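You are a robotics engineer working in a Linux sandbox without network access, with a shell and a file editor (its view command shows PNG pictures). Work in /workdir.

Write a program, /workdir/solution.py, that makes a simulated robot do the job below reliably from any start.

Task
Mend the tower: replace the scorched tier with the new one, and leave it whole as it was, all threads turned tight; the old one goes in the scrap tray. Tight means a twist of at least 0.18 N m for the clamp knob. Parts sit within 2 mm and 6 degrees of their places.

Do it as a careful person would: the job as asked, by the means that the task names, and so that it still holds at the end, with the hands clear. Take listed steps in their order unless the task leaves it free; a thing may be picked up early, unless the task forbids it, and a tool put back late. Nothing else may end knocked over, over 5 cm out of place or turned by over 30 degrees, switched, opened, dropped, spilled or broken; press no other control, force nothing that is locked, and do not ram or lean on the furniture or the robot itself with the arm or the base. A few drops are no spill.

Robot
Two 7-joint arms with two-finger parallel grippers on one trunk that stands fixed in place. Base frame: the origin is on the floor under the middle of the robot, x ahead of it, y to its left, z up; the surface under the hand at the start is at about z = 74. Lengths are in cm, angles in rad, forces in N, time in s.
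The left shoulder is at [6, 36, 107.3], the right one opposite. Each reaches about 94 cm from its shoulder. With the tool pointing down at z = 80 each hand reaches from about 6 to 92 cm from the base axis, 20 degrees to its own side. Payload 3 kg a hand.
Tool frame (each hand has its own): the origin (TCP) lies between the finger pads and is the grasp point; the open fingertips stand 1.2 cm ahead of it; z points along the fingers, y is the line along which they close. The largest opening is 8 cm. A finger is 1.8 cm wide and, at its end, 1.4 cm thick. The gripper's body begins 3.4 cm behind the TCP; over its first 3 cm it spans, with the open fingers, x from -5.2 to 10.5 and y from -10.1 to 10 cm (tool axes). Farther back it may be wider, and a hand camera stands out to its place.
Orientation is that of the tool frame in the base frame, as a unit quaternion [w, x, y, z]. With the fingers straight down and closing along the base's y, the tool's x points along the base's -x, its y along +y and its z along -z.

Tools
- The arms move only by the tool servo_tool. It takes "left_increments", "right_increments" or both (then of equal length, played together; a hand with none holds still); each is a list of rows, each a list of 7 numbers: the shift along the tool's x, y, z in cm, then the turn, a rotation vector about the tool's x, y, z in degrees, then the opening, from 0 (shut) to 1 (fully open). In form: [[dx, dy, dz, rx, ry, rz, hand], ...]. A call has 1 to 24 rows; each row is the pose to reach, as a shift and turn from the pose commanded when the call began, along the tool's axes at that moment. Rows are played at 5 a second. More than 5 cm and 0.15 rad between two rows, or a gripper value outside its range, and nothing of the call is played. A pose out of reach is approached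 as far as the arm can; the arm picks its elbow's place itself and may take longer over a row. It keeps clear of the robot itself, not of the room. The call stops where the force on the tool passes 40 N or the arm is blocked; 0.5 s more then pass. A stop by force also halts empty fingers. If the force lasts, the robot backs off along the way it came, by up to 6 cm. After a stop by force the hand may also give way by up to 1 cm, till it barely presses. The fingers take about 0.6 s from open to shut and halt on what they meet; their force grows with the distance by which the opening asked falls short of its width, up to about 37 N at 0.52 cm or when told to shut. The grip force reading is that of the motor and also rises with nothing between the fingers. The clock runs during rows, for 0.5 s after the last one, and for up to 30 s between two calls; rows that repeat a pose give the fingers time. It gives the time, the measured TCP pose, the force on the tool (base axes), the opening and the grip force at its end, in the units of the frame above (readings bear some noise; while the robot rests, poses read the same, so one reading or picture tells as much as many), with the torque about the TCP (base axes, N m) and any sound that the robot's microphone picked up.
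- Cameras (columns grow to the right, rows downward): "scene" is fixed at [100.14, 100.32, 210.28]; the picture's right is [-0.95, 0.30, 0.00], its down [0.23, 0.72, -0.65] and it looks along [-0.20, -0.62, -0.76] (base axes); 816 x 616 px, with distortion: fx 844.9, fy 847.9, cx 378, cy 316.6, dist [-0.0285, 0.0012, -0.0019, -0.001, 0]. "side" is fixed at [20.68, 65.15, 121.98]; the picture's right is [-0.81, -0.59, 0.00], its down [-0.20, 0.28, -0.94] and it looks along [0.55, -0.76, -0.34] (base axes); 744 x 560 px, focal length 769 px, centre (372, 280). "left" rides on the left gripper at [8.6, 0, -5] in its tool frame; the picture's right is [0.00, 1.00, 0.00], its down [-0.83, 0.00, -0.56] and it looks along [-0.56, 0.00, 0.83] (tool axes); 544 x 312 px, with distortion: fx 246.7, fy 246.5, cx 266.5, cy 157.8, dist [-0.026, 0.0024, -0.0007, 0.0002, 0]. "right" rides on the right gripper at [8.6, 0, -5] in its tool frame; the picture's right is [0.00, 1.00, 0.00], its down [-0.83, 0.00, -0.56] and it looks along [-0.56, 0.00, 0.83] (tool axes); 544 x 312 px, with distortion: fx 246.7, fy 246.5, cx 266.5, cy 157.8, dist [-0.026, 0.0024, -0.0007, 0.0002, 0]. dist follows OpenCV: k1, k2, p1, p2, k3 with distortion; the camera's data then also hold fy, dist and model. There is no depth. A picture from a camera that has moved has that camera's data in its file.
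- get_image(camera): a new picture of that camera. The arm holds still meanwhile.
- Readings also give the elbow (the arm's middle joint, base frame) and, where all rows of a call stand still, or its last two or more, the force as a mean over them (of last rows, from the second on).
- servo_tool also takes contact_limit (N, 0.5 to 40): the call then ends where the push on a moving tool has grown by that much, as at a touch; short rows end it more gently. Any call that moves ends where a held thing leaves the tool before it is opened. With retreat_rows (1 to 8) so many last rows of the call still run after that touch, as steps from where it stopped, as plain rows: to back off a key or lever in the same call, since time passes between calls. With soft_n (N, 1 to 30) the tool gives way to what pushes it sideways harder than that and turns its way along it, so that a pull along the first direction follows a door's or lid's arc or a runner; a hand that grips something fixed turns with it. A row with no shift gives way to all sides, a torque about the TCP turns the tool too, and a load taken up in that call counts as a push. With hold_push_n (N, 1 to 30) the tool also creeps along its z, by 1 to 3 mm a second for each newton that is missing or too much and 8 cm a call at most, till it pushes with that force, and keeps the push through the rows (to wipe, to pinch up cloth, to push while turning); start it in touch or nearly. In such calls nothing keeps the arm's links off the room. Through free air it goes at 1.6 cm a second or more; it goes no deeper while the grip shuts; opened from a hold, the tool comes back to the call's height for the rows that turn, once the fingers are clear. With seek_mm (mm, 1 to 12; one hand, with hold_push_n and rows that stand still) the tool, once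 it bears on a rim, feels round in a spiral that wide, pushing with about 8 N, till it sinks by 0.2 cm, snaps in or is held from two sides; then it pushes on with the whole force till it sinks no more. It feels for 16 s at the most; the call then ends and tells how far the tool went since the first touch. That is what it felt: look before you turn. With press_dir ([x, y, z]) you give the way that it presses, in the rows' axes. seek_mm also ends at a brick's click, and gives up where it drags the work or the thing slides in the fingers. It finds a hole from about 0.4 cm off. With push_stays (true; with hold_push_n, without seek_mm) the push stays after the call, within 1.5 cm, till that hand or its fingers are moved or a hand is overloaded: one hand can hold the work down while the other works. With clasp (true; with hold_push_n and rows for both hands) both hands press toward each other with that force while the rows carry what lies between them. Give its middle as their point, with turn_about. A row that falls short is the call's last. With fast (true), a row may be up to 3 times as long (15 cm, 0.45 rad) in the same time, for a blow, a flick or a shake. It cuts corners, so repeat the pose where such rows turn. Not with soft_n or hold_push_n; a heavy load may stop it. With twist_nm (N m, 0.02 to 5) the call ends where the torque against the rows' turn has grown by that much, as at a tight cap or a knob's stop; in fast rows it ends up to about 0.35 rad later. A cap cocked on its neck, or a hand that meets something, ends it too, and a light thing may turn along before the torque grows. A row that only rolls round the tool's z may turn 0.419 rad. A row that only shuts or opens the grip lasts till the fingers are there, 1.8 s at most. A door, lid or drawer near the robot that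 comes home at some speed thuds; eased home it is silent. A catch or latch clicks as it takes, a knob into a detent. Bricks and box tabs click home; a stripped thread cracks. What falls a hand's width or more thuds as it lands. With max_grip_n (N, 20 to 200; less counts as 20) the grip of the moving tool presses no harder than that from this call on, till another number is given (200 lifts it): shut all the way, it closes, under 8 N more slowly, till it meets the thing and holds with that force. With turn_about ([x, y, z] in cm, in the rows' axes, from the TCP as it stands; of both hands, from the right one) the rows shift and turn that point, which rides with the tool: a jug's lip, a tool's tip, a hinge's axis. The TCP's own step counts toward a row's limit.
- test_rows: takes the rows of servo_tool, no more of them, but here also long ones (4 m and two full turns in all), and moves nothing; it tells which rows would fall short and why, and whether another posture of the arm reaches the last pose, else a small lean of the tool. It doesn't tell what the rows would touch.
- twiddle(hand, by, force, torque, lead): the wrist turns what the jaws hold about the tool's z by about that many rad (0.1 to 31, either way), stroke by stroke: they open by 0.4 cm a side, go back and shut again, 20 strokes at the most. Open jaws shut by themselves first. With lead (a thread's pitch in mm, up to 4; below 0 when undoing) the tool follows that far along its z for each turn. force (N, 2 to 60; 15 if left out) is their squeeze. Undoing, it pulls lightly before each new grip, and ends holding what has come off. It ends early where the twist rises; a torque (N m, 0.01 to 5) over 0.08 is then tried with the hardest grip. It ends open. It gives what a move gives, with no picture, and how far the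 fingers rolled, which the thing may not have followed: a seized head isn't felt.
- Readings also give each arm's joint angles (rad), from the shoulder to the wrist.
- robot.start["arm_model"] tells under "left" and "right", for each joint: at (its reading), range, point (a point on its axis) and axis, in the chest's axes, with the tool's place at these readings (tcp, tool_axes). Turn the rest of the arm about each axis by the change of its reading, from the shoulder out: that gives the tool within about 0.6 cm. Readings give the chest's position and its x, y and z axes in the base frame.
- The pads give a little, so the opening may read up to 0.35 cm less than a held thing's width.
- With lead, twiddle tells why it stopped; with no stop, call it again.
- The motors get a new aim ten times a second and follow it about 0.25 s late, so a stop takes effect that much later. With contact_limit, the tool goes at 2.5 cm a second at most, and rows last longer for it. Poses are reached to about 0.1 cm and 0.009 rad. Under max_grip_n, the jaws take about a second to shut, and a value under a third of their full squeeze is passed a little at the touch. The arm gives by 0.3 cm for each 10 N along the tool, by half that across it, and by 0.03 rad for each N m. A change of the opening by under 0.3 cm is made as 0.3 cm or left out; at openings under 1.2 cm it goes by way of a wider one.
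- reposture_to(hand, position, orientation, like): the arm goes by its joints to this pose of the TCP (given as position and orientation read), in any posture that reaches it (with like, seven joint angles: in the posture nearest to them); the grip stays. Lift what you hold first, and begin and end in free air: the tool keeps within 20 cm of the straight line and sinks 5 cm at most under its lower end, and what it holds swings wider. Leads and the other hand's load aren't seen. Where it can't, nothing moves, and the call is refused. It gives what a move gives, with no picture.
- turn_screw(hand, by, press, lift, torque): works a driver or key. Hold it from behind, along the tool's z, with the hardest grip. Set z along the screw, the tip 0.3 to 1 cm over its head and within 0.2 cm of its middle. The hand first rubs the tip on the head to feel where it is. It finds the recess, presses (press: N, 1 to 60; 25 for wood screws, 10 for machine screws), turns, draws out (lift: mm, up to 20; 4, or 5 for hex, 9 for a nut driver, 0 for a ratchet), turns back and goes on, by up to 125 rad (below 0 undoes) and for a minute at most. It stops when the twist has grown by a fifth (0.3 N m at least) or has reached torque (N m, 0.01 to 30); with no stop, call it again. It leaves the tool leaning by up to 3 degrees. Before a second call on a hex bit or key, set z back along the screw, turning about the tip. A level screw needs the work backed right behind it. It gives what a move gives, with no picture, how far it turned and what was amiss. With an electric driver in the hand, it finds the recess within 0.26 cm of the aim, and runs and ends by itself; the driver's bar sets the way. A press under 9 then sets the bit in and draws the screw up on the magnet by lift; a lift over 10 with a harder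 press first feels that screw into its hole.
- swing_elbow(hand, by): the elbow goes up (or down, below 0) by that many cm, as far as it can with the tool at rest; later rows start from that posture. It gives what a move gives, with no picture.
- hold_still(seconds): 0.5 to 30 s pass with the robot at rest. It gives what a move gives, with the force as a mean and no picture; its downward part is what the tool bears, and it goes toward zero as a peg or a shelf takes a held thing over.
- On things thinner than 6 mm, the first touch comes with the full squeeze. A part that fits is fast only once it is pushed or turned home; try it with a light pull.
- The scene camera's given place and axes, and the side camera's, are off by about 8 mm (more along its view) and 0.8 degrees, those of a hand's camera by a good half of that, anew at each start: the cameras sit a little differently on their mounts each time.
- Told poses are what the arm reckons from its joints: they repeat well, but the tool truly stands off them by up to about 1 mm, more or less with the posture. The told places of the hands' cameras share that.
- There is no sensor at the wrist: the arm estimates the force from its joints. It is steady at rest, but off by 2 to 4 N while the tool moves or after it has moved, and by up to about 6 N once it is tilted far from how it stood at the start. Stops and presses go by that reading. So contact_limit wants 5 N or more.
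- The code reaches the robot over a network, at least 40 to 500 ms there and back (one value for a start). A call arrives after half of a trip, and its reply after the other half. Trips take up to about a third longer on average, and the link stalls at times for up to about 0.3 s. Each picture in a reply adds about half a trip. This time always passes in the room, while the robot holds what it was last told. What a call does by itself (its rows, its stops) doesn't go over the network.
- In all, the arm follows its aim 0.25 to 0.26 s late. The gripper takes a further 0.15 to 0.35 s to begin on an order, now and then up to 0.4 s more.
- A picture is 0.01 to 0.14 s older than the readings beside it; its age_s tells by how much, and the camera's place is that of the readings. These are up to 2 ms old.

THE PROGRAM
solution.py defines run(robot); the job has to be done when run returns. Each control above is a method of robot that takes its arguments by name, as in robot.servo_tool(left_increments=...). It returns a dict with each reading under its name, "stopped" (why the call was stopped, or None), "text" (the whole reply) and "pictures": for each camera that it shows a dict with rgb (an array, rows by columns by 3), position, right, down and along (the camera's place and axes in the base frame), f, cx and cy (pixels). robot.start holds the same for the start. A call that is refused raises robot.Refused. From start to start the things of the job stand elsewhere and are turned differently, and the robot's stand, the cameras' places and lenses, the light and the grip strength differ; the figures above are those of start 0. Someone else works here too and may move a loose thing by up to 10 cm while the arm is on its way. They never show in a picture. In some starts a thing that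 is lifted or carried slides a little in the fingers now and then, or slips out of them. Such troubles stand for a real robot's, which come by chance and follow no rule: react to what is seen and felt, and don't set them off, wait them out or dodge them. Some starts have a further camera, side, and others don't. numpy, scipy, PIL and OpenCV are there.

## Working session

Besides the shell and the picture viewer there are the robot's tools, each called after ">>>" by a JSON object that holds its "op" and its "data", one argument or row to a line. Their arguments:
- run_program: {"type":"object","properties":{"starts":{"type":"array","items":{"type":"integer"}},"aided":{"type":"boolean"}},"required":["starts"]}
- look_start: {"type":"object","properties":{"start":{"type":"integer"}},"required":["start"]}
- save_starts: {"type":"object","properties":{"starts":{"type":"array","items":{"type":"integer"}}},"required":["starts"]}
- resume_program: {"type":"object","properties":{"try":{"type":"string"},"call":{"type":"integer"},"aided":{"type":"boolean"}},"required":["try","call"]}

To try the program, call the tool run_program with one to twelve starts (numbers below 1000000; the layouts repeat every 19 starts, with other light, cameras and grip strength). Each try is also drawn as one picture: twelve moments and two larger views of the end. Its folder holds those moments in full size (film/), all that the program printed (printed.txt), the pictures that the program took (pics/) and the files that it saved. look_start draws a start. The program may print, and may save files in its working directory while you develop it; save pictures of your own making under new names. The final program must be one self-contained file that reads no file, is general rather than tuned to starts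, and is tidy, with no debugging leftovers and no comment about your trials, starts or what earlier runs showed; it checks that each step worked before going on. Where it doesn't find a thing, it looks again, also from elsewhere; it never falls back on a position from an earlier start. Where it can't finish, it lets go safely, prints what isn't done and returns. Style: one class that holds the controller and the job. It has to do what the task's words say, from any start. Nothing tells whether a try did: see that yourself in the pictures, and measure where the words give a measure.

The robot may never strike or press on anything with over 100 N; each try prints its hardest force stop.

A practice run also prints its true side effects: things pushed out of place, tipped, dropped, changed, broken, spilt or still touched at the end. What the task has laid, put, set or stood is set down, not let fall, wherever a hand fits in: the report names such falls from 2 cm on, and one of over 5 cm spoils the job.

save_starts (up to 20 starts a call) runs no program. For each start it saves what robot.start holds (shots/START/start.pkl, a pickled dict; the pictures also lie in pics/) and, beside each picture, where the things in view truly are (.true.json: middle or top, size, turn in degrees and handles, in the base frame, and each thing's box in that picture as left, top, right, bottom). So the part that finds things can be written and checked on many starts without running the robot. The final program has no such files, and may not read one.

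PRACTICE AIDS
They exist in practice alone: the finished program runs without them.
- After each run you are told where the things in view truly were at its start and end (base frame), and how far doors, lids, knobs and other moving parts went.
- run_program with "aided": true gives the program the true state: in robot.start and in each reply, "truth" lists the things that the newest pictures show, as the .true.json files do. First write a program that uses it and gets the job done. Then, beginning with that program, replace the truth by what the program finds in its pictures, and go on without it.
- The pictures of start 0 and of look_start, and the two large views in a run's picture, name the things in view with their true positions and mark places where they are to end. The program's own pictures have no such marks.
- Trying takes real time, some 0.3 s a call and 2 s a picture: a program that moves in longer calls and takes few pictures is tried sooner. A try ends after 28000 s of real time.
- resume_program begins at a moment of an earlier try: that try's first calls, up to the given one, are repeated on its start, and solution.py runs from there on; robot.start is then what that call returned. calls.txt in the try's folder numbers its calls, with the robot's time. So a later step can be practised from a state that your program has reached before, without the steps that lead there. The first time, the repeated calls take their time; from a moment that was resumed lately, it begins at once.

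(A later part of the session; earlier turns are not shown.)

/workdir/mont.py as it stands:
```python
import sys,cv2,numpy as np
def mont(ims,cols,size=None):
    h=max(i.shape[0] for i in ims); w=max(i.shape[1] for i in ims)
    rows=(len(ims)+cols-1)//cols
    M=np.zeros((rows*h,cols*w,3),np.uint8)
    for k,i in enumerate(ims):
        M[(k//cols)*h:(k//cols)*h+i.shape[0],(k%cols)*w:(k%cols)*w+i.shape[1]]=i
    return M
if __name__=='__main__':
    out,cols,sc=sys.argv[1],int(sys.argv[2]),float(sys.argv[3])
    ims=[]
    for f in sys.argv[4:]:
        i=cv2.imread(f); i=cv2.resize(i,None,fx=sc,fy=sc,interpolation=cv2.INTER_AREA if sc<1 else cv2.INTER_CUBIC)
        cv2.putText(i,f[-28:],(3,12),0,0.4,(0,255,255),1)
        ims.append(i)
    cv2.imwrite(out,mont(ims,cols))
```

View /workdir/v/a.png

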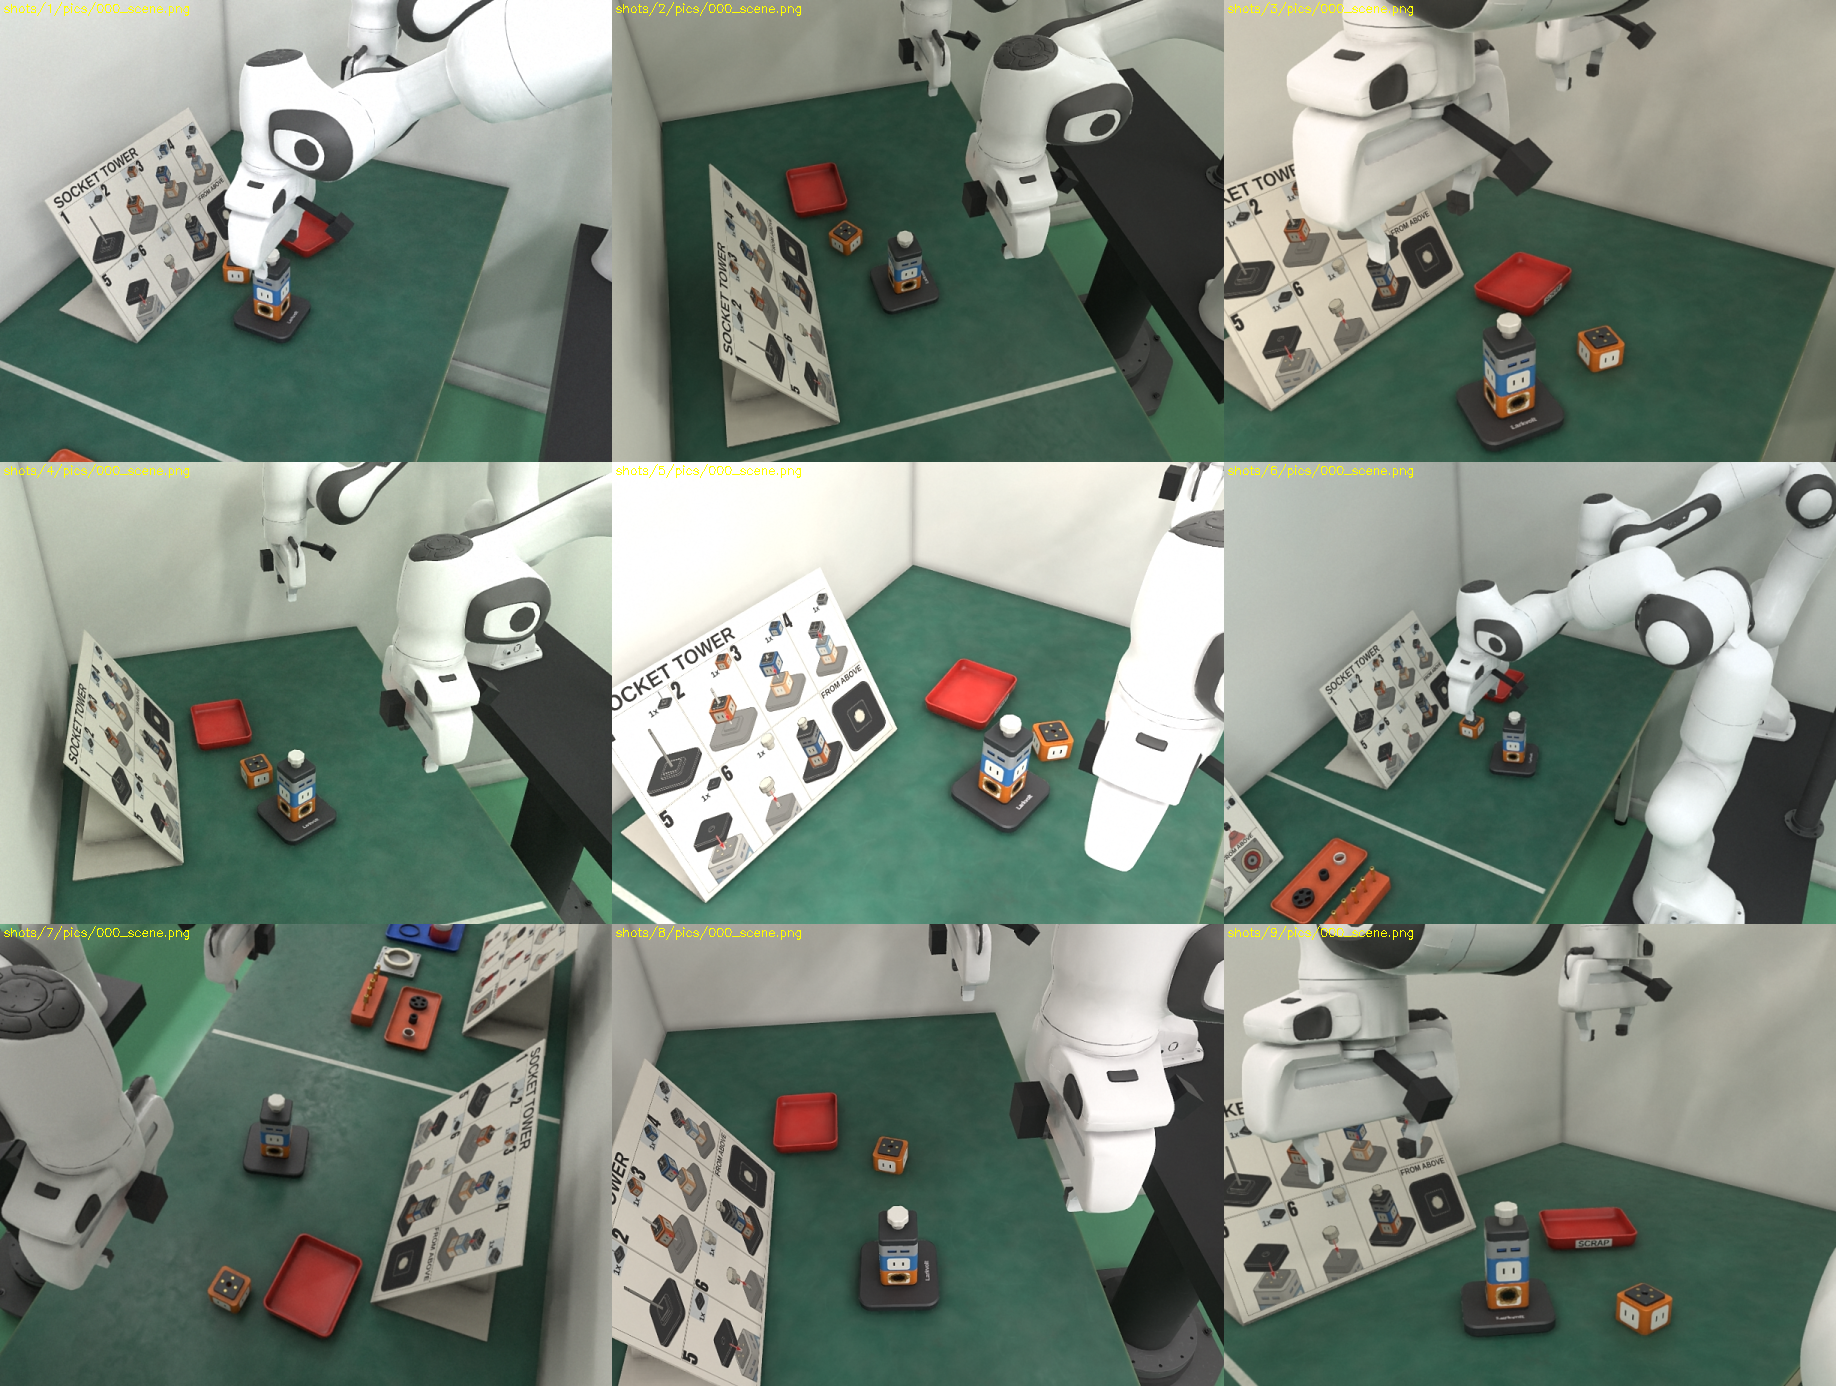

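View /workdir/v/b.png

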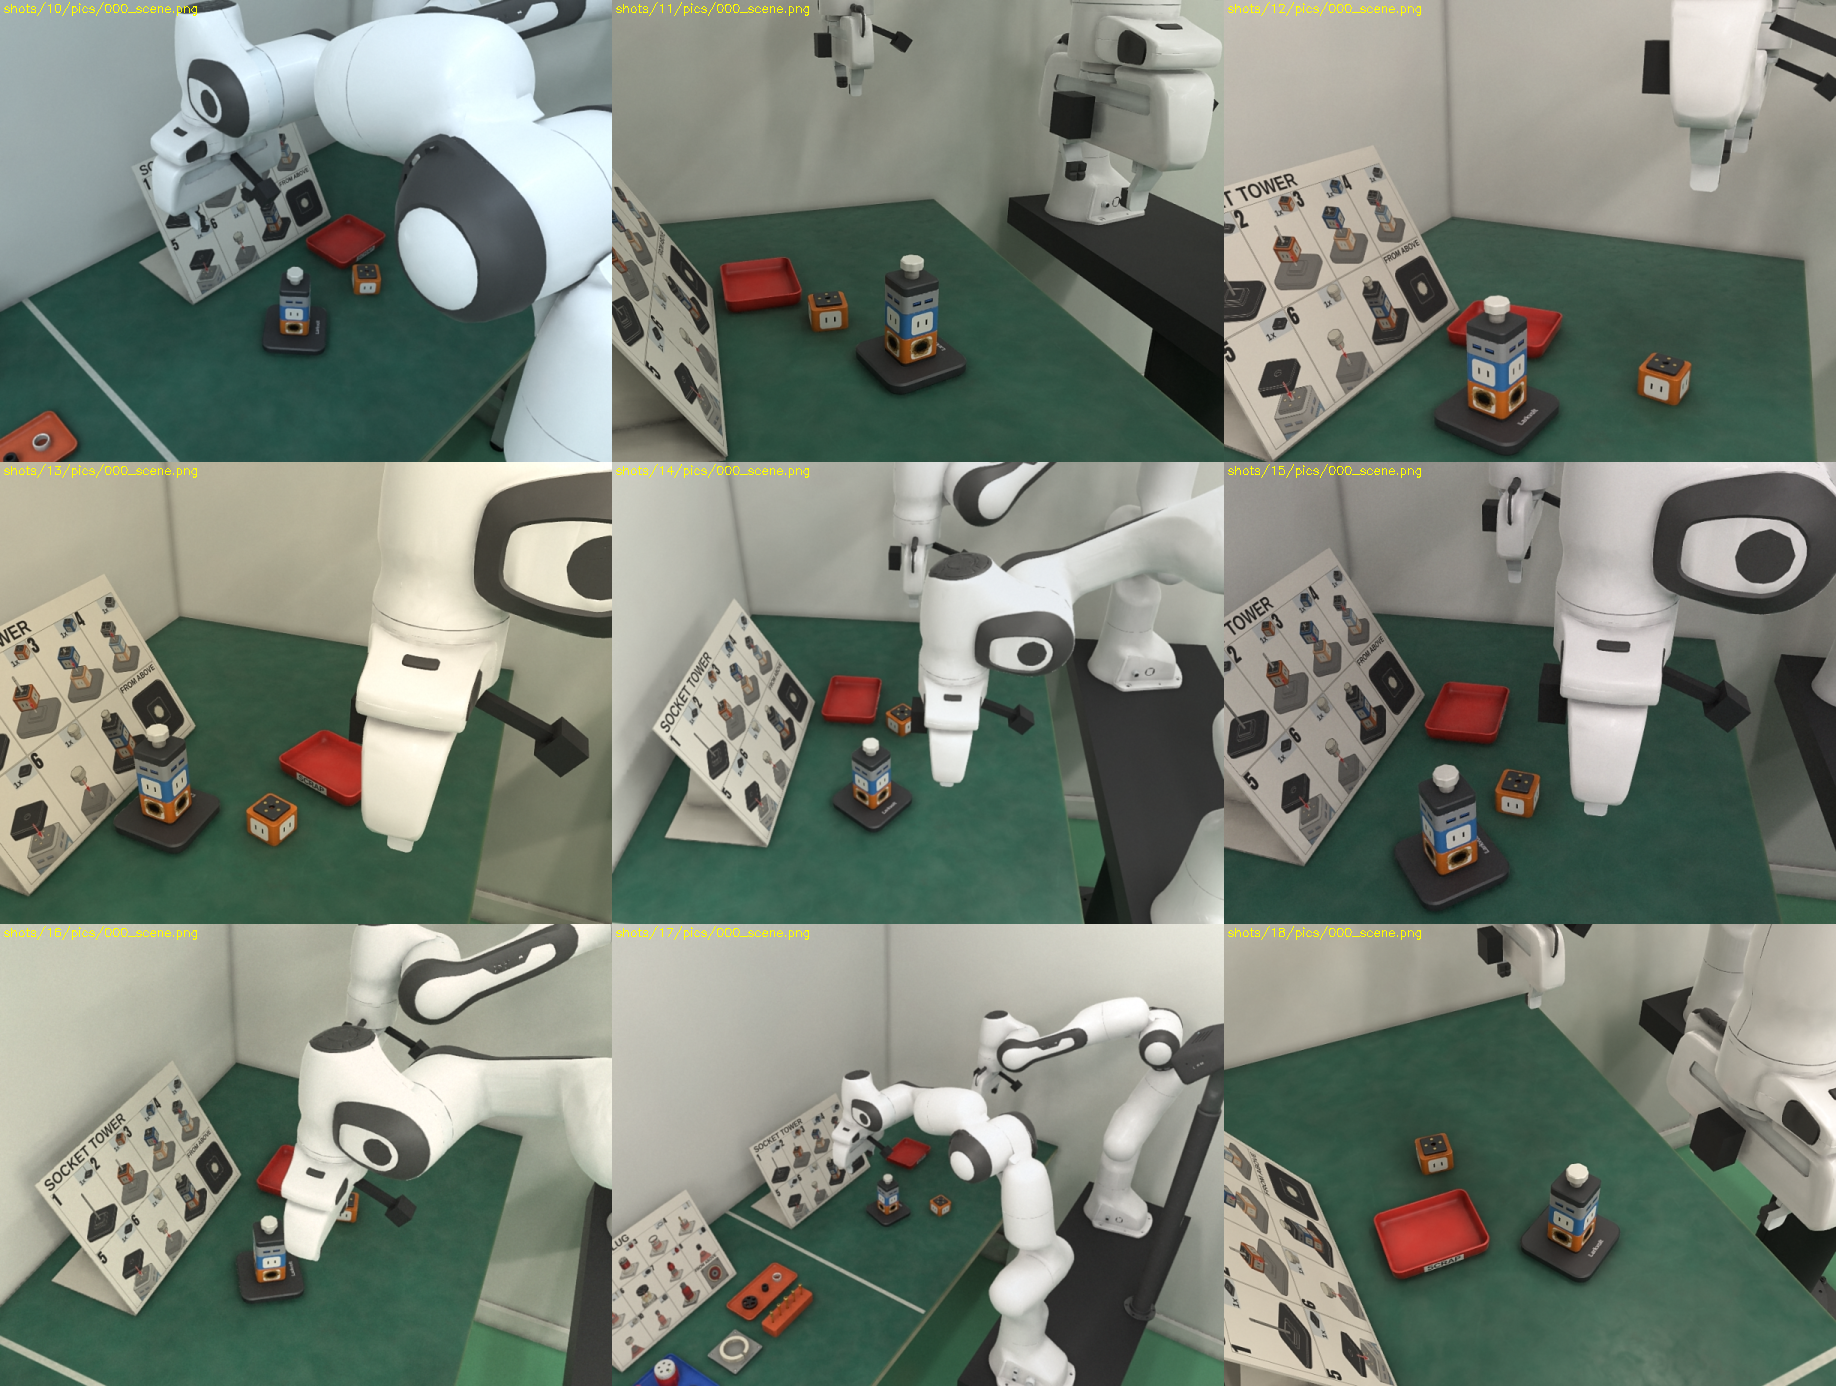

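```bash
cd /workdir; python3 -c "
import cv2
i=cv2.imread('shots/5/pics/000_scene.png')[130:600,0:640]
cv2.imwrite('v/a.png',cv2.resize(i,None,fx=2.5,fy=2.5,interpolation=cv2.INTER_CUBIC))
"; python3 mont.py v/b.png 3 1 shots/{1,4,6,9,12,13}/pics/000_{left,right}.png
```

```text
(no output)
```

View /workdir/v/a.png

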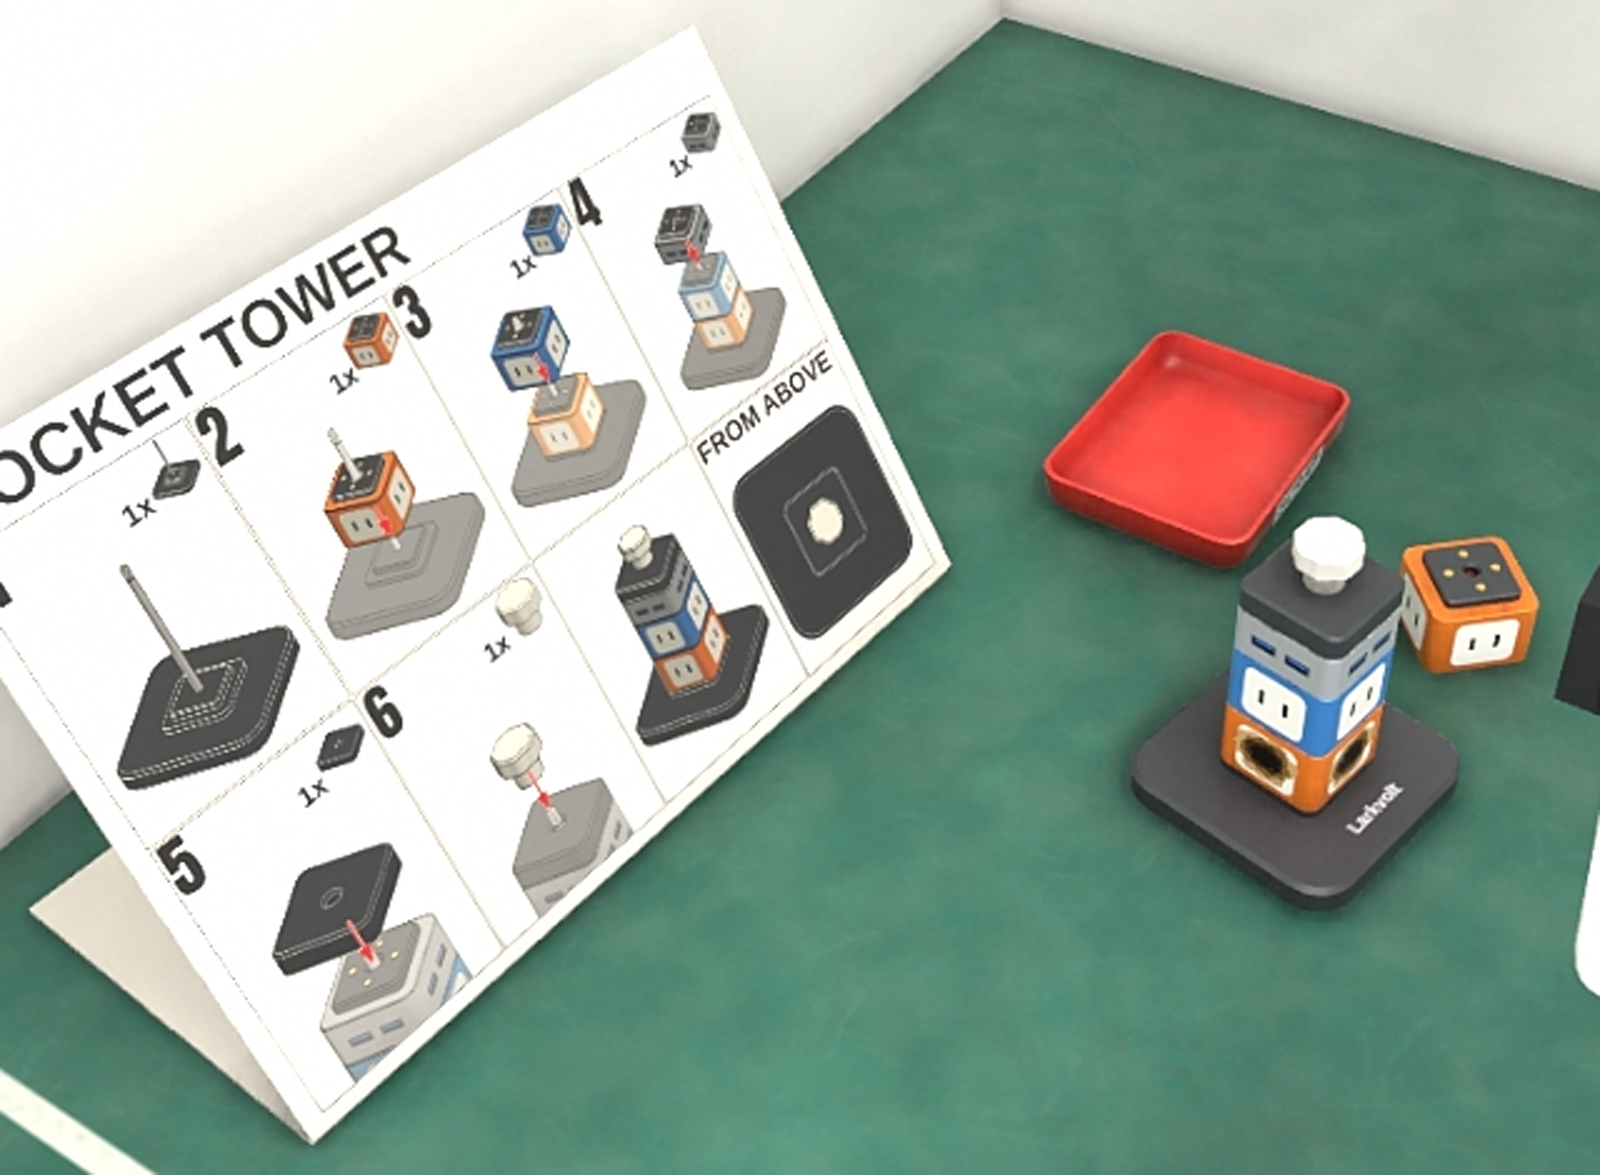

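View /workdir/v/b.png

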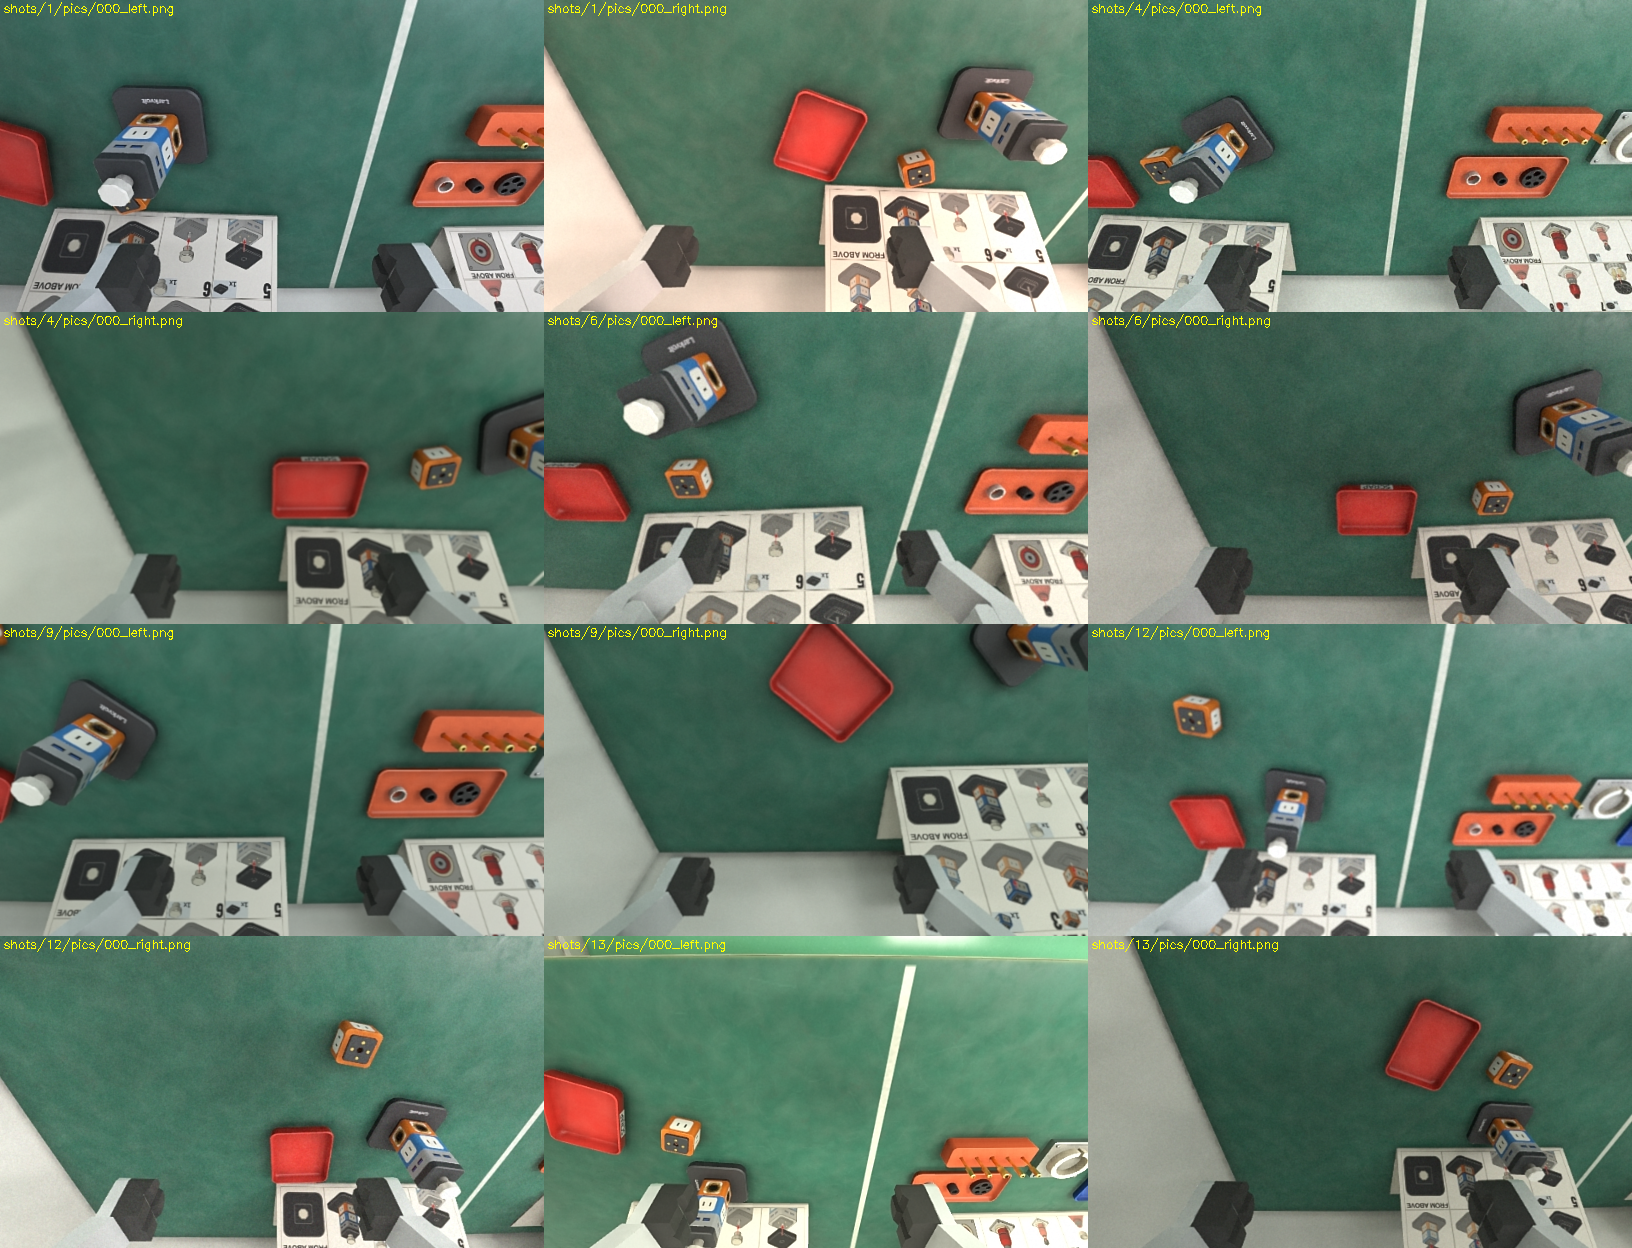

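```bash
cd /workdir; cat > lib.py <<'E'
import numpy as np, cv2, pickle, time
from scipy.spatial.transform import Rotation as Rot
np.set_printoptions(precision=3,suppress=True,linewidth=200)
def q2R(q): return Rot.from_quat([q[1],q[2],q[3],q[0]]).as_matrix()
def R2q(R):
    q=Rot.from_matrix(R).as_quat(); return [float(q[3]),float(q[0]),float(q[1]),float(q[2])]
def side_R(az,pitch):
    """tool z heads along azimuth az (deg), pitched down by pitch (deg), camera up"""
    a,p=np.radians(az),np.radians(pitch)
    z=np.array([np.cos(a)*np.cos(p),np.sin(a)*np.cos(p),-np.sin(p)])
    x=np.array([np.cos(a)*np.sin(p),np.sin(a)*np.sin(p),np.cos(p)])
    return np.c_[x,np.cross(z,x),z]
def down_R(az):
    """tool down, camera looks toward azimuth az"""
    return side_R(az+180,90)
class Arm:
    def __init__(s,m,chest):
        s.at=np.array(m['at']); s.ax=np.array(m['axis'],float); s.ax/=np.linalg.norm(s.ax,axis=1)[:,None]
        s.pt=np.array(m['point'])+chest; s.rng=np.array(m['range']); s.tcp=np.array(m['tcp'])+chest
        s.R0=Rot.from_matrix(np.array(m['tool_axes']).T).as_matrix()
    def fk(s,q,full=False):
        R=np.eye(3);t=np.zeros(3);P=[];A=[]
        for i in range(7):
            P.append(R@s.pt[i]+t);A.append(R@s.ax[i])
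            Ri=Rot.from_rotvec(s.ax[i]*(q[i]-s.at[i])).as_matrix()
            t=t+R@(s.pt[i]-Ri@s.pt[i]);R=R@Ri
        p=R@s.tcp+t
        if full: return p,R@s.R0,np.array(P),np.array(A)
        return p,R@s.R0
    def ik(s,p,R,q0,it=60):
        q=np.array(q0,float);mid=s.rng.mean(1);half=(s.rng[:,1]-s.rng[:,0])/2
        for k in range(it):
            pp,RR,P,A=s.fk(q,True)
            e=np.r_[(p-pp)/30,Rot.from_matrix(R@RR.T).as_rotvec()]
            J=np.r_[np.cross(A,pp-P).T/30,A.T]
            Ji=J.T@np.linalg.inv(J@J.T+1e-3*np.eye(6))
            u=(q-mid)/half
            g=-0.6*u**7 if k<it-8 else np.zeros(7)
            dq=Ji@e+(np.eye(7)-Ji@J)@g
            dq*=min(1,0.4/max(1e-9,np.abs(dq).max()))
            q=np.clip(q+dq,s.rng[:,0],s.rng[:,1])
        pp,RR=s.fk(q)
        return q,np.linalg.norm(p-pp)+30*np.linalg.norm(Rot.from_matrix(R@RR.T).as_rotvec())
    def margin(s,q): return min((q-s.rng[:,0]).min(),(s.rng[:,1]-q).min())
class Bot:
    def __init__(s,robot):
        s.r=robot;s.last=robot.start;s.open={h:min(1,robot.start[h+'_opening']/8) for h in('left','right')};s.n=0;s.truth={}
        s.take(robot.start)
    def take(s,rep):
        if 'left_position' in rep: s.last=rep
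        for t in rep.get('truth',[]) or []:
            if 'centre' in t: s.truth[t['name']]=t
        return rep
    def pose(s,h): return np.array(s.last[h+'_position'],float),q2R(s.last[h+'_orientation'])
    def show(s,h,tag=''):
        l=s.last;print(f"[{l['time']:.1f}] {tag} {h} p",l[h+'_position'],'F',l[h+'_ft_force'],'T',l[h+'_torque'],'o',l[h+'_opening'],'g',l[h+'_finger_force'],'q',l[h+'_joint angles'],'stop',l['stopped'])
    def rows(s,h,p,R=None,o=None,step=3.0,rstep=0.12,hold=0):
        p0,R0=s.pose(h)
        R=R0 if R is None else R
        d=R0.T@(np.array(p,float)-p0);rv=Rot.from_matrix(R0.T@R).as_rotvec()
        n=max(1,int(np.ceil(max(np.linalg.norm(d)/step,np.linalg.norm(rv)/rstep))))
        if o is not None: s.open[h]=o
        rows=[[*map(float,d*k/n),*map(float,np.degrees(rv)*k/n),s.open[h]] for k in range(1,n+1)]
        return rows+[rows[-1]]*hold
    def move(s,h,p,R=None,o=None,step=3.0,rstep=0.12,hold=0,**kw):
        for _ in range(8):
            rows=s.rows(h,p,R,o,step,rstep,hold)
            rep=s.take(s.r.servo_tool(**{h+'_increments':rows[:24]},**kw))
            if len(rows)<=24 or rep['stopped']: break
        return rep
    def grip(s,h,o,n=1,**kw):
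        s.open[h]=o
        return s.take(s.r.servo_tool(**{h+'_increments':[[0,0,0,0,0,0,o]]*n},**kw))
    def pic(s,cam,name=None):
        rep=s.take(s.r.get_image(camera=cam));p=rep['pictures'][cam]
        if name:
            pickle.dump(dict(p,readings={k:v for k,v in s.last.items() if k not in('pictures',)},truth=rep.get('truth')),open(name+'.pkl','wb'))
            cv2.imwrite(name+'.png',p['rgb'][...,::-1])
        return p
def project(c,P):
    P=np.asarray(P,float)-c['position']
    z=P@c['along'];x=P@c['right']/z;y=P@c['down']/z
    if 'dist' in c:
        k1,k2,p1,p2,k3=c['dist'];r=x*x+y*y;g=1+k1*r+k2*r*r+k3*r**3
        x,y=x*g+2*p1*x*y+p2*(r+2*x*x),y*g+p1*(r+2*y*y)+2*p2*x*y
    return np.stack([c['cx']+c['f']*x,c['cy']+c.get('fy',c['f'])*y],-1)
E
cat > solution.py <<'E'
import sys,os
sys.path.insert(0,'/workdir')
from lib import *
def run(robot):
    print(os.getcwd(), os.listdir('.'))
    b=Bot(robot)
    print(robot.start.keys())
    print(robot.start.get('truth'))
    # show the left hand side-on to the scene camera
    c=robot.start['pictures']['scene']
    p=np.array([48,38,103.])
    v=c['position']-p; v/=np.linalg.norm(v)
    rep=b.move('left',p,down_R(np.degrees(np.arctan2(v[1],v[0]))-90))
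    print(rep['text'],rep.keys(),rep['pictures'].keys())
    b.pic('scene','h0')
    rep=b.r.get_image(camera='left'); print(rep['text'],rep.keys())
    rep=b.move('left',p,down_R(np.degrees(np.arctan2(v[1],v[0]))-180));b.show('left')
    b.pic('scene','h1')
    rep=b.move('left',p,down_R(np.degrees(np.arctan2(v[1],v[0]))-90));b.show('left')
    rep=b.move('left',p,down_R(np.degrees(np.arctan2(v[1],v[0]))));b.show('left')
    b.pic('scene','h2')
    print(b.r.test_rows(left_increments=[[0,0,10,0,0,0,1],[-80,0,10,0,0,0,1]]))
E
```

```text
(no output)
```

>>> {"op": "run_program", "data": {
  "starts": [12],
  "aided": true
}}

```text
start 12: the program ran to its end; ended at 12 s after 9 calls; force stops 0; side effects: none; picture: runs/002_start12/film.png
truly, at the start (base frame, cm): tower foot middle [74.7, 14.0, 81.0], turned -101.0 degrees; new tier middle [57.2, 0.5, 76.0], turned -101.0 degrees; socket tier middle [74.7, 14.0, 81.6], turned -101.0 degrees; charger tier middle [74.7, 14.0, 84.6], turned -101.0 degrees; tower lid middle [74.7, 14.0, 86.2], turned -101.0 degrees; clamp knob middle [74.7, 14.0, 88.1], turned -101.0 degrees; scorched tier middle [74.7, 14.0, 78.0], turned -101.0 degrees; scrap tray top [82.0, -5.8, 74.4], turned 2.0 degrees; scrap tray middle [82.0, -5.8, 75.2], turned 2.0 degrees
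truly, at the end (base frame, cm): tower foot middle [74.7, 14.0, 81.0], turned -101.0 degrees; new tier middle [57.2, 0.5, 76.0], turned -101.0 degrees; socket tier middle [74.7, 14.0, 81.6], turned -101.0 degrees; charger tier middle [74.7, 14.0, 84.6], turned -101.0 degrees; tower lid middle [74.7, 14.0, 86.2], turned -101.0 degrees; clamp knob middle [74.7, 14.0, 88.1], turned -101.0 degrees; scorched tier middle [74.7, 14.0, 78.0], turned -101.0 degrees; scrap tray top [82.0, -5.8, 74.4], turned 2.0 degrees; thin pin middle [72.0, 56.0, 77.7], turned -90.0 degrees; thin pin middle [72.0, 59.0, 77.7], turned -90.0 degrees; thick earth pin middle [72.0, 62.0, 77.7], turned -90.0 degrees; thin pin middle [72.0, 65.0, 77.7], turned -90.0 degrees; scrap tray middle [82.0, -5.8, 75.2], turned 2.0 degrees; pin holder middle [72.0, 62.0, 75.4], turned -90.0 degrees
0.939, -1.496] stop None
[8.8]  left p [48.05, 38.03, 102.94] F [-0.8, 0.6, -0.7] T [-0.07, -0.13, -0.03] o 8.0 g 0.0 q [-0.009, -0.333, -0.037, 2.541, -0.021, 0.932, 0.0] stop None
[12.1]  left p [47.96, 37.99, 103.06] F [-0.2, 1.0, 1.3] T [-0.22, -0.04, -0.05] o 8.0 g 0.0 q [-0.23, -0.342, 0.176, 2.541, 0.082, 0.937, 1.492] stop None
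{'stopped': None, 'text': 'left hand would fall short: row 2 (row 2: the arm is stretched; short by 12.2 cm and 0.0 rad; no clear posture reaches the last pose from here)', 'left hand would fall short': 'row 2 (row 2: the arm is stretched; short by 12.2 cm and 0.0 rad; no clear posture reaches the last pose from here)', 'truth': [{'name': 'tower foot', 'centre': [74.7, 14.0, 81.0], 'size': [12.0, 12.0, 14.0], 'yaw': -101.0, 'tilt': 0, 'foot_top_z': [74.0, 88.0]}, {'name': 'new tier', 'centre': [57.2, 0.5, 76.0], 'size': [5.4, 5.4, 4.1], 'yaw': -101.0, 'tilt': 0, 'foot_top_z': [74.0, 78.1]}, {'name': 'socket tier', 'centre': [74.7, 14.0, 81.6], 'size': [5.4, 5.4, 4.1], 'yaw': -101.0, 'tilt': 0, 'foot_top_z': [79.6, 83.7]}, {'name': 'charger tier', 'centre': [74.7, 14.0, 84.6], 'size': [5.4, 5.4, 2.9], 'yaw': -101.0, 'tilt': 0, 'foot_top_z': [83.2, 86.1]}, {'name': 'tower lid', 'centre': [74.7, 14.0, 86.2], 'size': [5.4, 5.4, 1.3], 'yaw': -101.0, 'tilt': 0, 'foot_top_z': [85.6, 86.9]}, {'name': 'clamp knob', 'centre': [74.7, 14.0, 88.1], 'size': [3.0, 3.0, 2.4], 'yaw': -101.0, 'tilt': 0, 'foot_top_z': [86.9, 89.3]}, {'name': 'scorched tier', 'centre': [74.7, 14.0, 78.0], 'size': [5.4, 5.4, 4.1], 'yaw': -101.0, 'tilt': 0, 'foot_top_z': [76.0, 80.1]}, {'name': 'scrap tray', 'top': [82.0, -5.8, 74.4], 'size': [13.8, 10.8], 'yaw': 2.0}, {'name': 'thin pin', 'centre': [72.0, 56.0, 77.7], 'size': [0.9, 0.9, 6.7], 'yaw': -90.0, 'tilt': 0, 'foot_top_z': [74.4, 81.1]}, {'name': 'thin pin', 'centre': [72.0, 59.0, 77.7], 'size': [0.9, 0.9, 6.7], 'yaw': -90.0, 'tilt': 0, 'foot_top_z': [74.4, 81.1]}, {'name': 'thick earth pin', 'centre': [72.0, 62.0, 77.7], 'size': [1.1, 1.1, 6.7], 'yaw': -90.0, 'tilt': 0, 'foot_top_z': [74.4, 81.1]}, {'name': 'thin pin', 'centre': [72.0, 65.0, 77.7],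 'size': [0.9, 0.9, 6.7], 'yaw': -90.0, 'tilt': 0, 'foot_top_z': [74.4, 81.1]}, {'name': 'scrap tray', 'centre': [82.0, -5.8, 75.2], 'size': [15.0, 12.0, 2.4], 'yaw': 2.0, 'tilt': 0, 'foot_top_z': [74.0, 76.4]}, {'name': 'pin holder', 'centre': [72.0, 62.0, 75.4], 'size': [16.4, 5.2, 2.8], 'yaw': -90.0, 'tilt': 0, 'foot_top_z': [74.0, 76.8]}], 'pictures': {}}
```

```bash
cd /workdir; ls -R runs/002_start12 | head -40; cat runs/002_start12/calls.txt | cut -c1-200; cut -c1-400 runs/002_start12/printed.txt | head -60
```

```text
runs/002_start12:
calls.txt
film
film.png
h0.pkl
h0.png
h1.pkl
h1.png
h2.pkl
h2.png
pics
printed.txt
solution.py

runs/002_start12/film:
00_0s.png
01_0s.png
02_2s.png
03_2s.png
04_5s.png
05_5s.png
06_12s.png
07_12s.png
08_12s.png
09_12s.png
10_12s.png
11_12s.png

runs/002_start12/pics:
000_left.json
000_left.png
000_right.json
000_right.png
000_scene.json
000_scene.png
000_side.json
000_side.png
002_scene.json
002_scene.png
003_left.json
1 1.6 s servo_tool
2 1.7 s get_image
3 1.8 s get_image
4 5.2 s servo_tool
5 5.3 s get_image
6 8.8 s servo_tool
7 12.1 s servo_tool
8 12.2 s get_image
9 12.3 s test_rows
/workdir/runs/002_start12 ['.link', 'solution.py', 'printed.txt', 'pics']
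dict_keys(['stopped', 'text', 'time', 'left_position', 'left_orientation', 'left_ft_force', 'left_torque', 'left_opening', 'left_finger_force', 'left_joint angles', 'left_elbow', 'right_position', 'right_orientation', 'right_ft_force', 'right_torque', 'right_opening', 'right_finger_force', 'right_joint angles', 'right_elbow', 'chest position', 'chest axes', 'truth', 'pictures', 'arm_model'])
[{'name': 'tower foot', 'centre': [74.7, 14.0, 81.0], 'size': [12.0, 12.0, 14.0], 'yaw': -101.0, 'tilt': 0, 'foot_top_z': [74.0, 88.0]}, {'name': 'new tier', 'centre': [57.2, 0.5, 76.0], 'size': [5.4, 5.4, 4.1], 'yaw': -101.0, 'tilt': 0, 'foot_top_z': [74.0, 78.1]}, {'name': 'socket tier', 'centre': [74.7, 14.0, 81.6], 'size': [5.4, 5.4, 4.1], 'yaw': -101.0, 'tilt': 0, 'foot_top_z': [79.6, 83.7]},
time: 1.6
left_position: [47.97, 38.06, 103.03]
left_orientation: [-0.001, -0.014, 1.0, -0.003]
left_ft_force: [-1.1, 1.6, 0.6]
left_torque: [-0.2, -0.22, -0.08]
left_opening: 8.0
left_finger_force: 0.1
left_joint angles: [-0.002, -0.333, -0.049, 2.538, -0.012, 0.939, -0.014]
left_elbow: [3.39, 36.4, 139.89]
right_position: [51.56, -13.18, 105.23]
right_orientation: [0.0, -0.001, 1.0, 0.0]
right_ft_force: [0.5, -2.1, -0.2]
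right_torque: [0.37, 0.07, 0.14]
right_opening: 8.0
right_finger_force: 0.0
right_joint angles: [0.374, -0.093, 0.089, 2.227, 0.01, 1.005, 0.456]
right_elbow: [10.7, -33.4, 139.51]
left joints allow a turn about the tool's z of: [4.363, -2.793]
chest position: [0.0, -0.02, 107.29]
chest axes: [[1.0, 0.0001, 0.0], [-0.0001, 1.0, 0.0002], [0.0, -0.0002, 1.0]] dict_keys(['stopped', 'text', 'time', 'left_position', 'left_orientation', 'left_ft_force', 'left_torque', 'left_opening', 'left_finger_force', 'left_joint angles', 'left_elbow', 'right_position', 'right_orientation', 'right_ft_force', 'right_torque', 'right_opening', 'right_finger_force', 'right_joint angles', 'right_el
taken dict_keys(['stopped', 'text', 'taken', 'truth', 'pictures'])
[5.2]  left p [47.98, 37.96, 102.96] F [1.1, 0.2, 1.2] T [-0.19, 0.08, 0.02] o 8.0 g 0.1 q [0.218, -0.344, -0.257, 2.539, -0.113, 0.939, -1.496] stop None
[8.8]  left p [48.05, 38.03, 102.94] F [-0.8, 0.6, -0.7] T [-0.07, -0.13, -0.03] o 8.0 g 0.0 q [-0.009, -0.333, -0.037, 2.541, -0.021, 0.932, 0.0] stop None
[12.1]  left p [47.96, 37.99, 103.06] F [-0.2, 1.0, 1.3] T [-0.22, -0.04, -0.05] o 8.0 g 0.0 q [-0.23, -0.342, 0.176, 2.541, 0.082, 0.937, 1.492] stop None
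{'stopped': None, 'text': 'left hand would fall short: row 2 (row 2: the arm is stretched; short by 12.2 cm and 0.0 rad; no clear posture reaches the last pose from here)', 'left hand would fall short': 'row 2 (row 2: the arm is stretched; short by 12.2 cm and 0.0 rad; no clear posture reaches the last pose from here)', 'truth': [{'name': 'tower foot', 'centre': [74.7, 14.0, 81.0], 'size': [12.0, 
```

```bash
cd /workdir; cat > handgrid.py <<'E'
from lib import *
import sys
out=[]
for n,plane in(('h0','xz'),('h1','yz'),('h2','xz')):
    c=pickle.load(open(f'runs/002_start12/{n}.pkl','rb'));l=c['readings']
    p=np.array(l['left_position']);R=q2R(l['left_orientation'])
    s=22
    u,v=np.meshgrid(np.arange(-13*s,13*s)/s,np.arange(-24*s,3*s)/s)
    P=p+u[...,None]*R[:,0 if plane=='xz' else 1]+v[...,None]*R[:,2]
    uv=project(c,P).astype(np.float32)
    im=cv2.remap(c['rgb'][...,::-1],uv[...,0],uv[...,1],cv2.INTER_CUBIC)
    for k in range(-12,13,2):
        cv2.line(im,((k+13)*s,0),((k+13)*s,27*s),(255,255,0) if k else (0,0,255),1);cv2.putText(im,str(k),((k+13)*s+2,12),0,.4,(0,0,255))
    for k in range(-24,3,2):
        cv2.line(im,(0,(k+24)*s),(26*s,(k+24)*s),(255,255,0) if k else (0,0,255),1);cv2.putText(im,str(k),(2,(k+24)*s-2),0,.4,(0,0,255))
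    out.append(im); print(R.T@(c['position']-p))
cv2.imwrite('v/a.png',np.hstack(out))
E
python3 handgrid.py
```

```text
[  0.097  37.263 -15.763]
[ 37.544   0.153 -15.398]
[-37.315  -0.19  -15.775]
```

View /workdir/v/a.png

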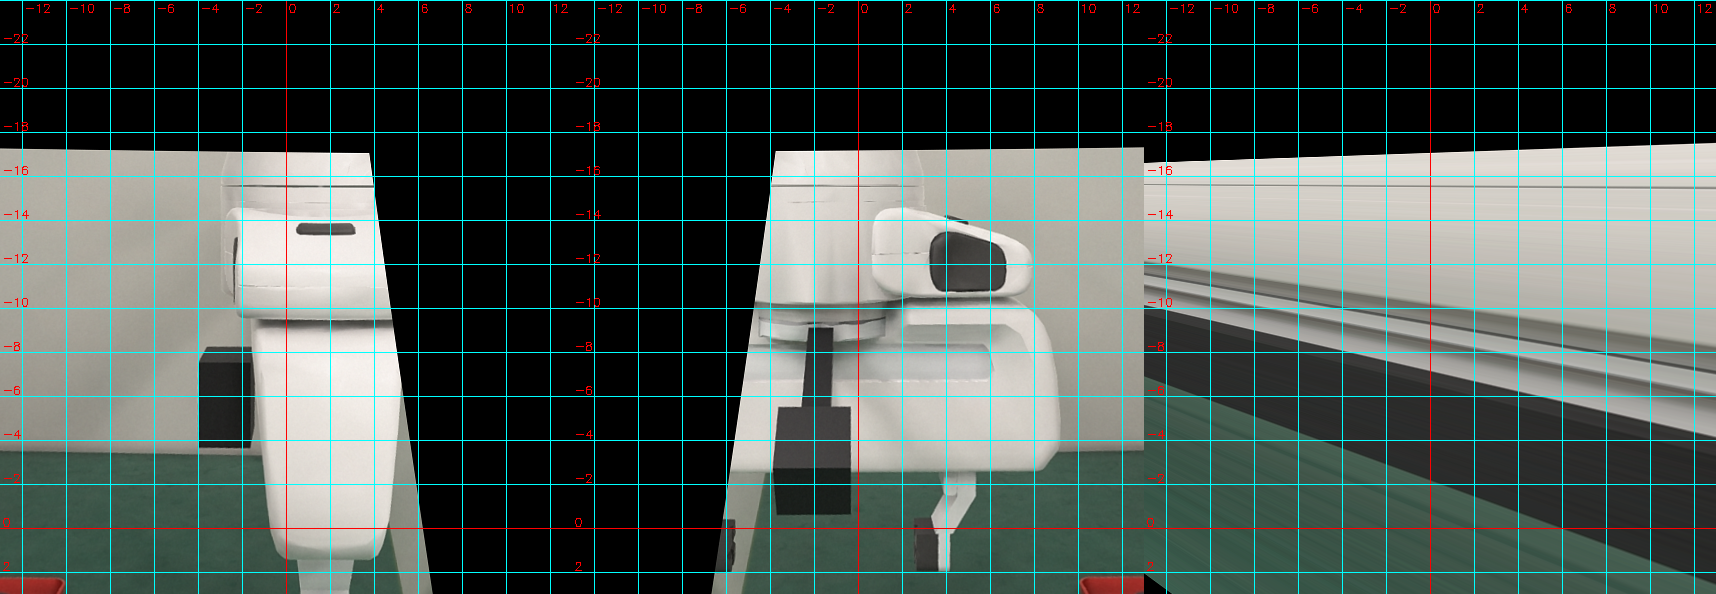

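```bash
cd /workdir; cat > solution.py <<'E'
import sys,os
sys.path.insert(0,'/workdir')
from lib import *
def run(robot):
    b=Bot(robot)
    c=robot.start['pictures']['side']
    m=c['position']+c['along']*52
    z=c['down']; p=m+6*z
    v=c['position']-(p-4*z); v/=np.linalg.norm(v)
    z=z-v*(v@z); z/=np.linalg.norm(z)
    R=np.c_[np.cross(v,z),v,z]
    b.move('left',p,R,hold=2);b.show('left')
    b.pic('side','h0')
    R1=R@Rot.from_rotvec([0,0,np.pi/2]).as_matrix()
    b.move('left',p,R1,hold=2);b.show('left')
    b.pic('side','h1')
    b.move('left',p,R,hold=2);b.show('left')
    R1=R@Rot.from_rotvec([0,0,-np.pi/2]).as_matrix()
    b.move('left',p,R1,hold=2);b.show('left')
    b.pic('side','h2')
E
```

```text
(no output)
```

>>> {"op": "run_program", "data": {
  "starts": [0]
}}

```text
start 0: the program ran to its end; ended at 17 s after 7 calls; force stops 0; side effects: none; picture: runs/003_start0/film.png
truly, at the start (base frame, cm): tower foot middle [65.0, -0.9, 81.0], turned -110.0 degrees; new tier middle [65.5, -17.1, 76.0], turned 8.0 degrees; socket tier middle [65.0, -0.9, 81.6], turned -110.0 degrees; charger tier middle [65.0, -0.9, 84.6], turned -110.0 degrees; tower lid middle [65.0, -0.9, 86.2], turned -110.0 degrees; clamp knob middle [65.0, -0.9, 88.1], turned -110.0 degrees; scorched tier middle [65.0, -0.9, 78.0], turned -110.0 degrees; scrap tray top [79.5, -26.0, 74.4], turned -90.0 degrees; scrap tray middle [79.5, -26.0, 75.2], turned -90.0 degrees
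truly, at the end (base frame, cm): tower foot middle [65.0, -0.9, 81.0], turned -110.0 degrees; new tier middle [65.5, -17.1, 76.0], turned 8.0 degrees; socket tier middle [65.0, -0.9, 81.6], turned -110.0 degrees; charger tier middle [65.0, -0.9, 84.6], turned -110.0 degrees; tower lid middle [65.0, -0.9, 86.2], turned -110.0 degrees; clamp knob middle [65.0, -0.9, 88.1], turned -110.0 degrees; scorched tier middle [65.0, -0.9, 78.0], turned -110.0 degrees; scrap tray top [79.5, -26.0, 74.4], turned -90.0 degrees; thin pin middle [67.0, 51.0, 77.7], turned -90.0 degrees; thin pin middle [67.0, 54.0, 77.7], turned -90.0 degrees; scrap tray middle [79.5, -26.0, 75.2], turned -90.0 degrees; thick earth pin middle [67.0, 57.0, 77.7], turned -90.0 degrees; pin holder middle [67.0, 57.0, 75.4], turned -90.0 degrees; thin pin middle [67.0, 60.0, 77.7], turned -90.0 degrees; clamp ring middle [78.5, 48.8, 75.0], turned -90.0 degrees
[2.4]  left p [48.1, 27.24, 98.47] F [-2.5, -1.0, 1.4] T [0.08, -0.21, -0.08] o 8.01 g 0.1 q [0.213, -0.059, 0.08, 2.34, -0.239, 1.187, 1.045] stop None
[6.3]  left p [48.14, 27.27, 98.48] F [-2.3, 0.1, 1.4] T [-0.04, -0.16, -0.05] o 8.01 g 0.1 q [0.246, -0.061, 0.052, 2.344, -0.253, 1.183, -0.508] stop None
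[10.2]  left p [48.09, 27.23, 98.52] F [-3.3, 0.0, 0.5] T [0.13, -0.23, -0.12] o 8.01 g 0.0 q [0.202, -0.061, 0.094, 2.342, -0.246, 1.189, 1.049] stop None
[16.5]  left p [48.14, 27.27, 98.51] F [-2.0, 0.0, 0.2] T [0.03, -0.14, -0.05] o 8.01 g 0.1 q [-1.349, -1.264, 1.4, 2.276, 0.845, 1.552, 1.721] stop None
```

```bash
cd /workdir; sed -i "s/002_start12/003_start0/; s/('h2','xz')/('h2','yz')/" handgrid.py; python3 handgrid.py
```

```text
[ 0.145 52.201 -4.092]
[52.206  0.311 -3.959]
[-52.18   -0.121  -4.128]
```

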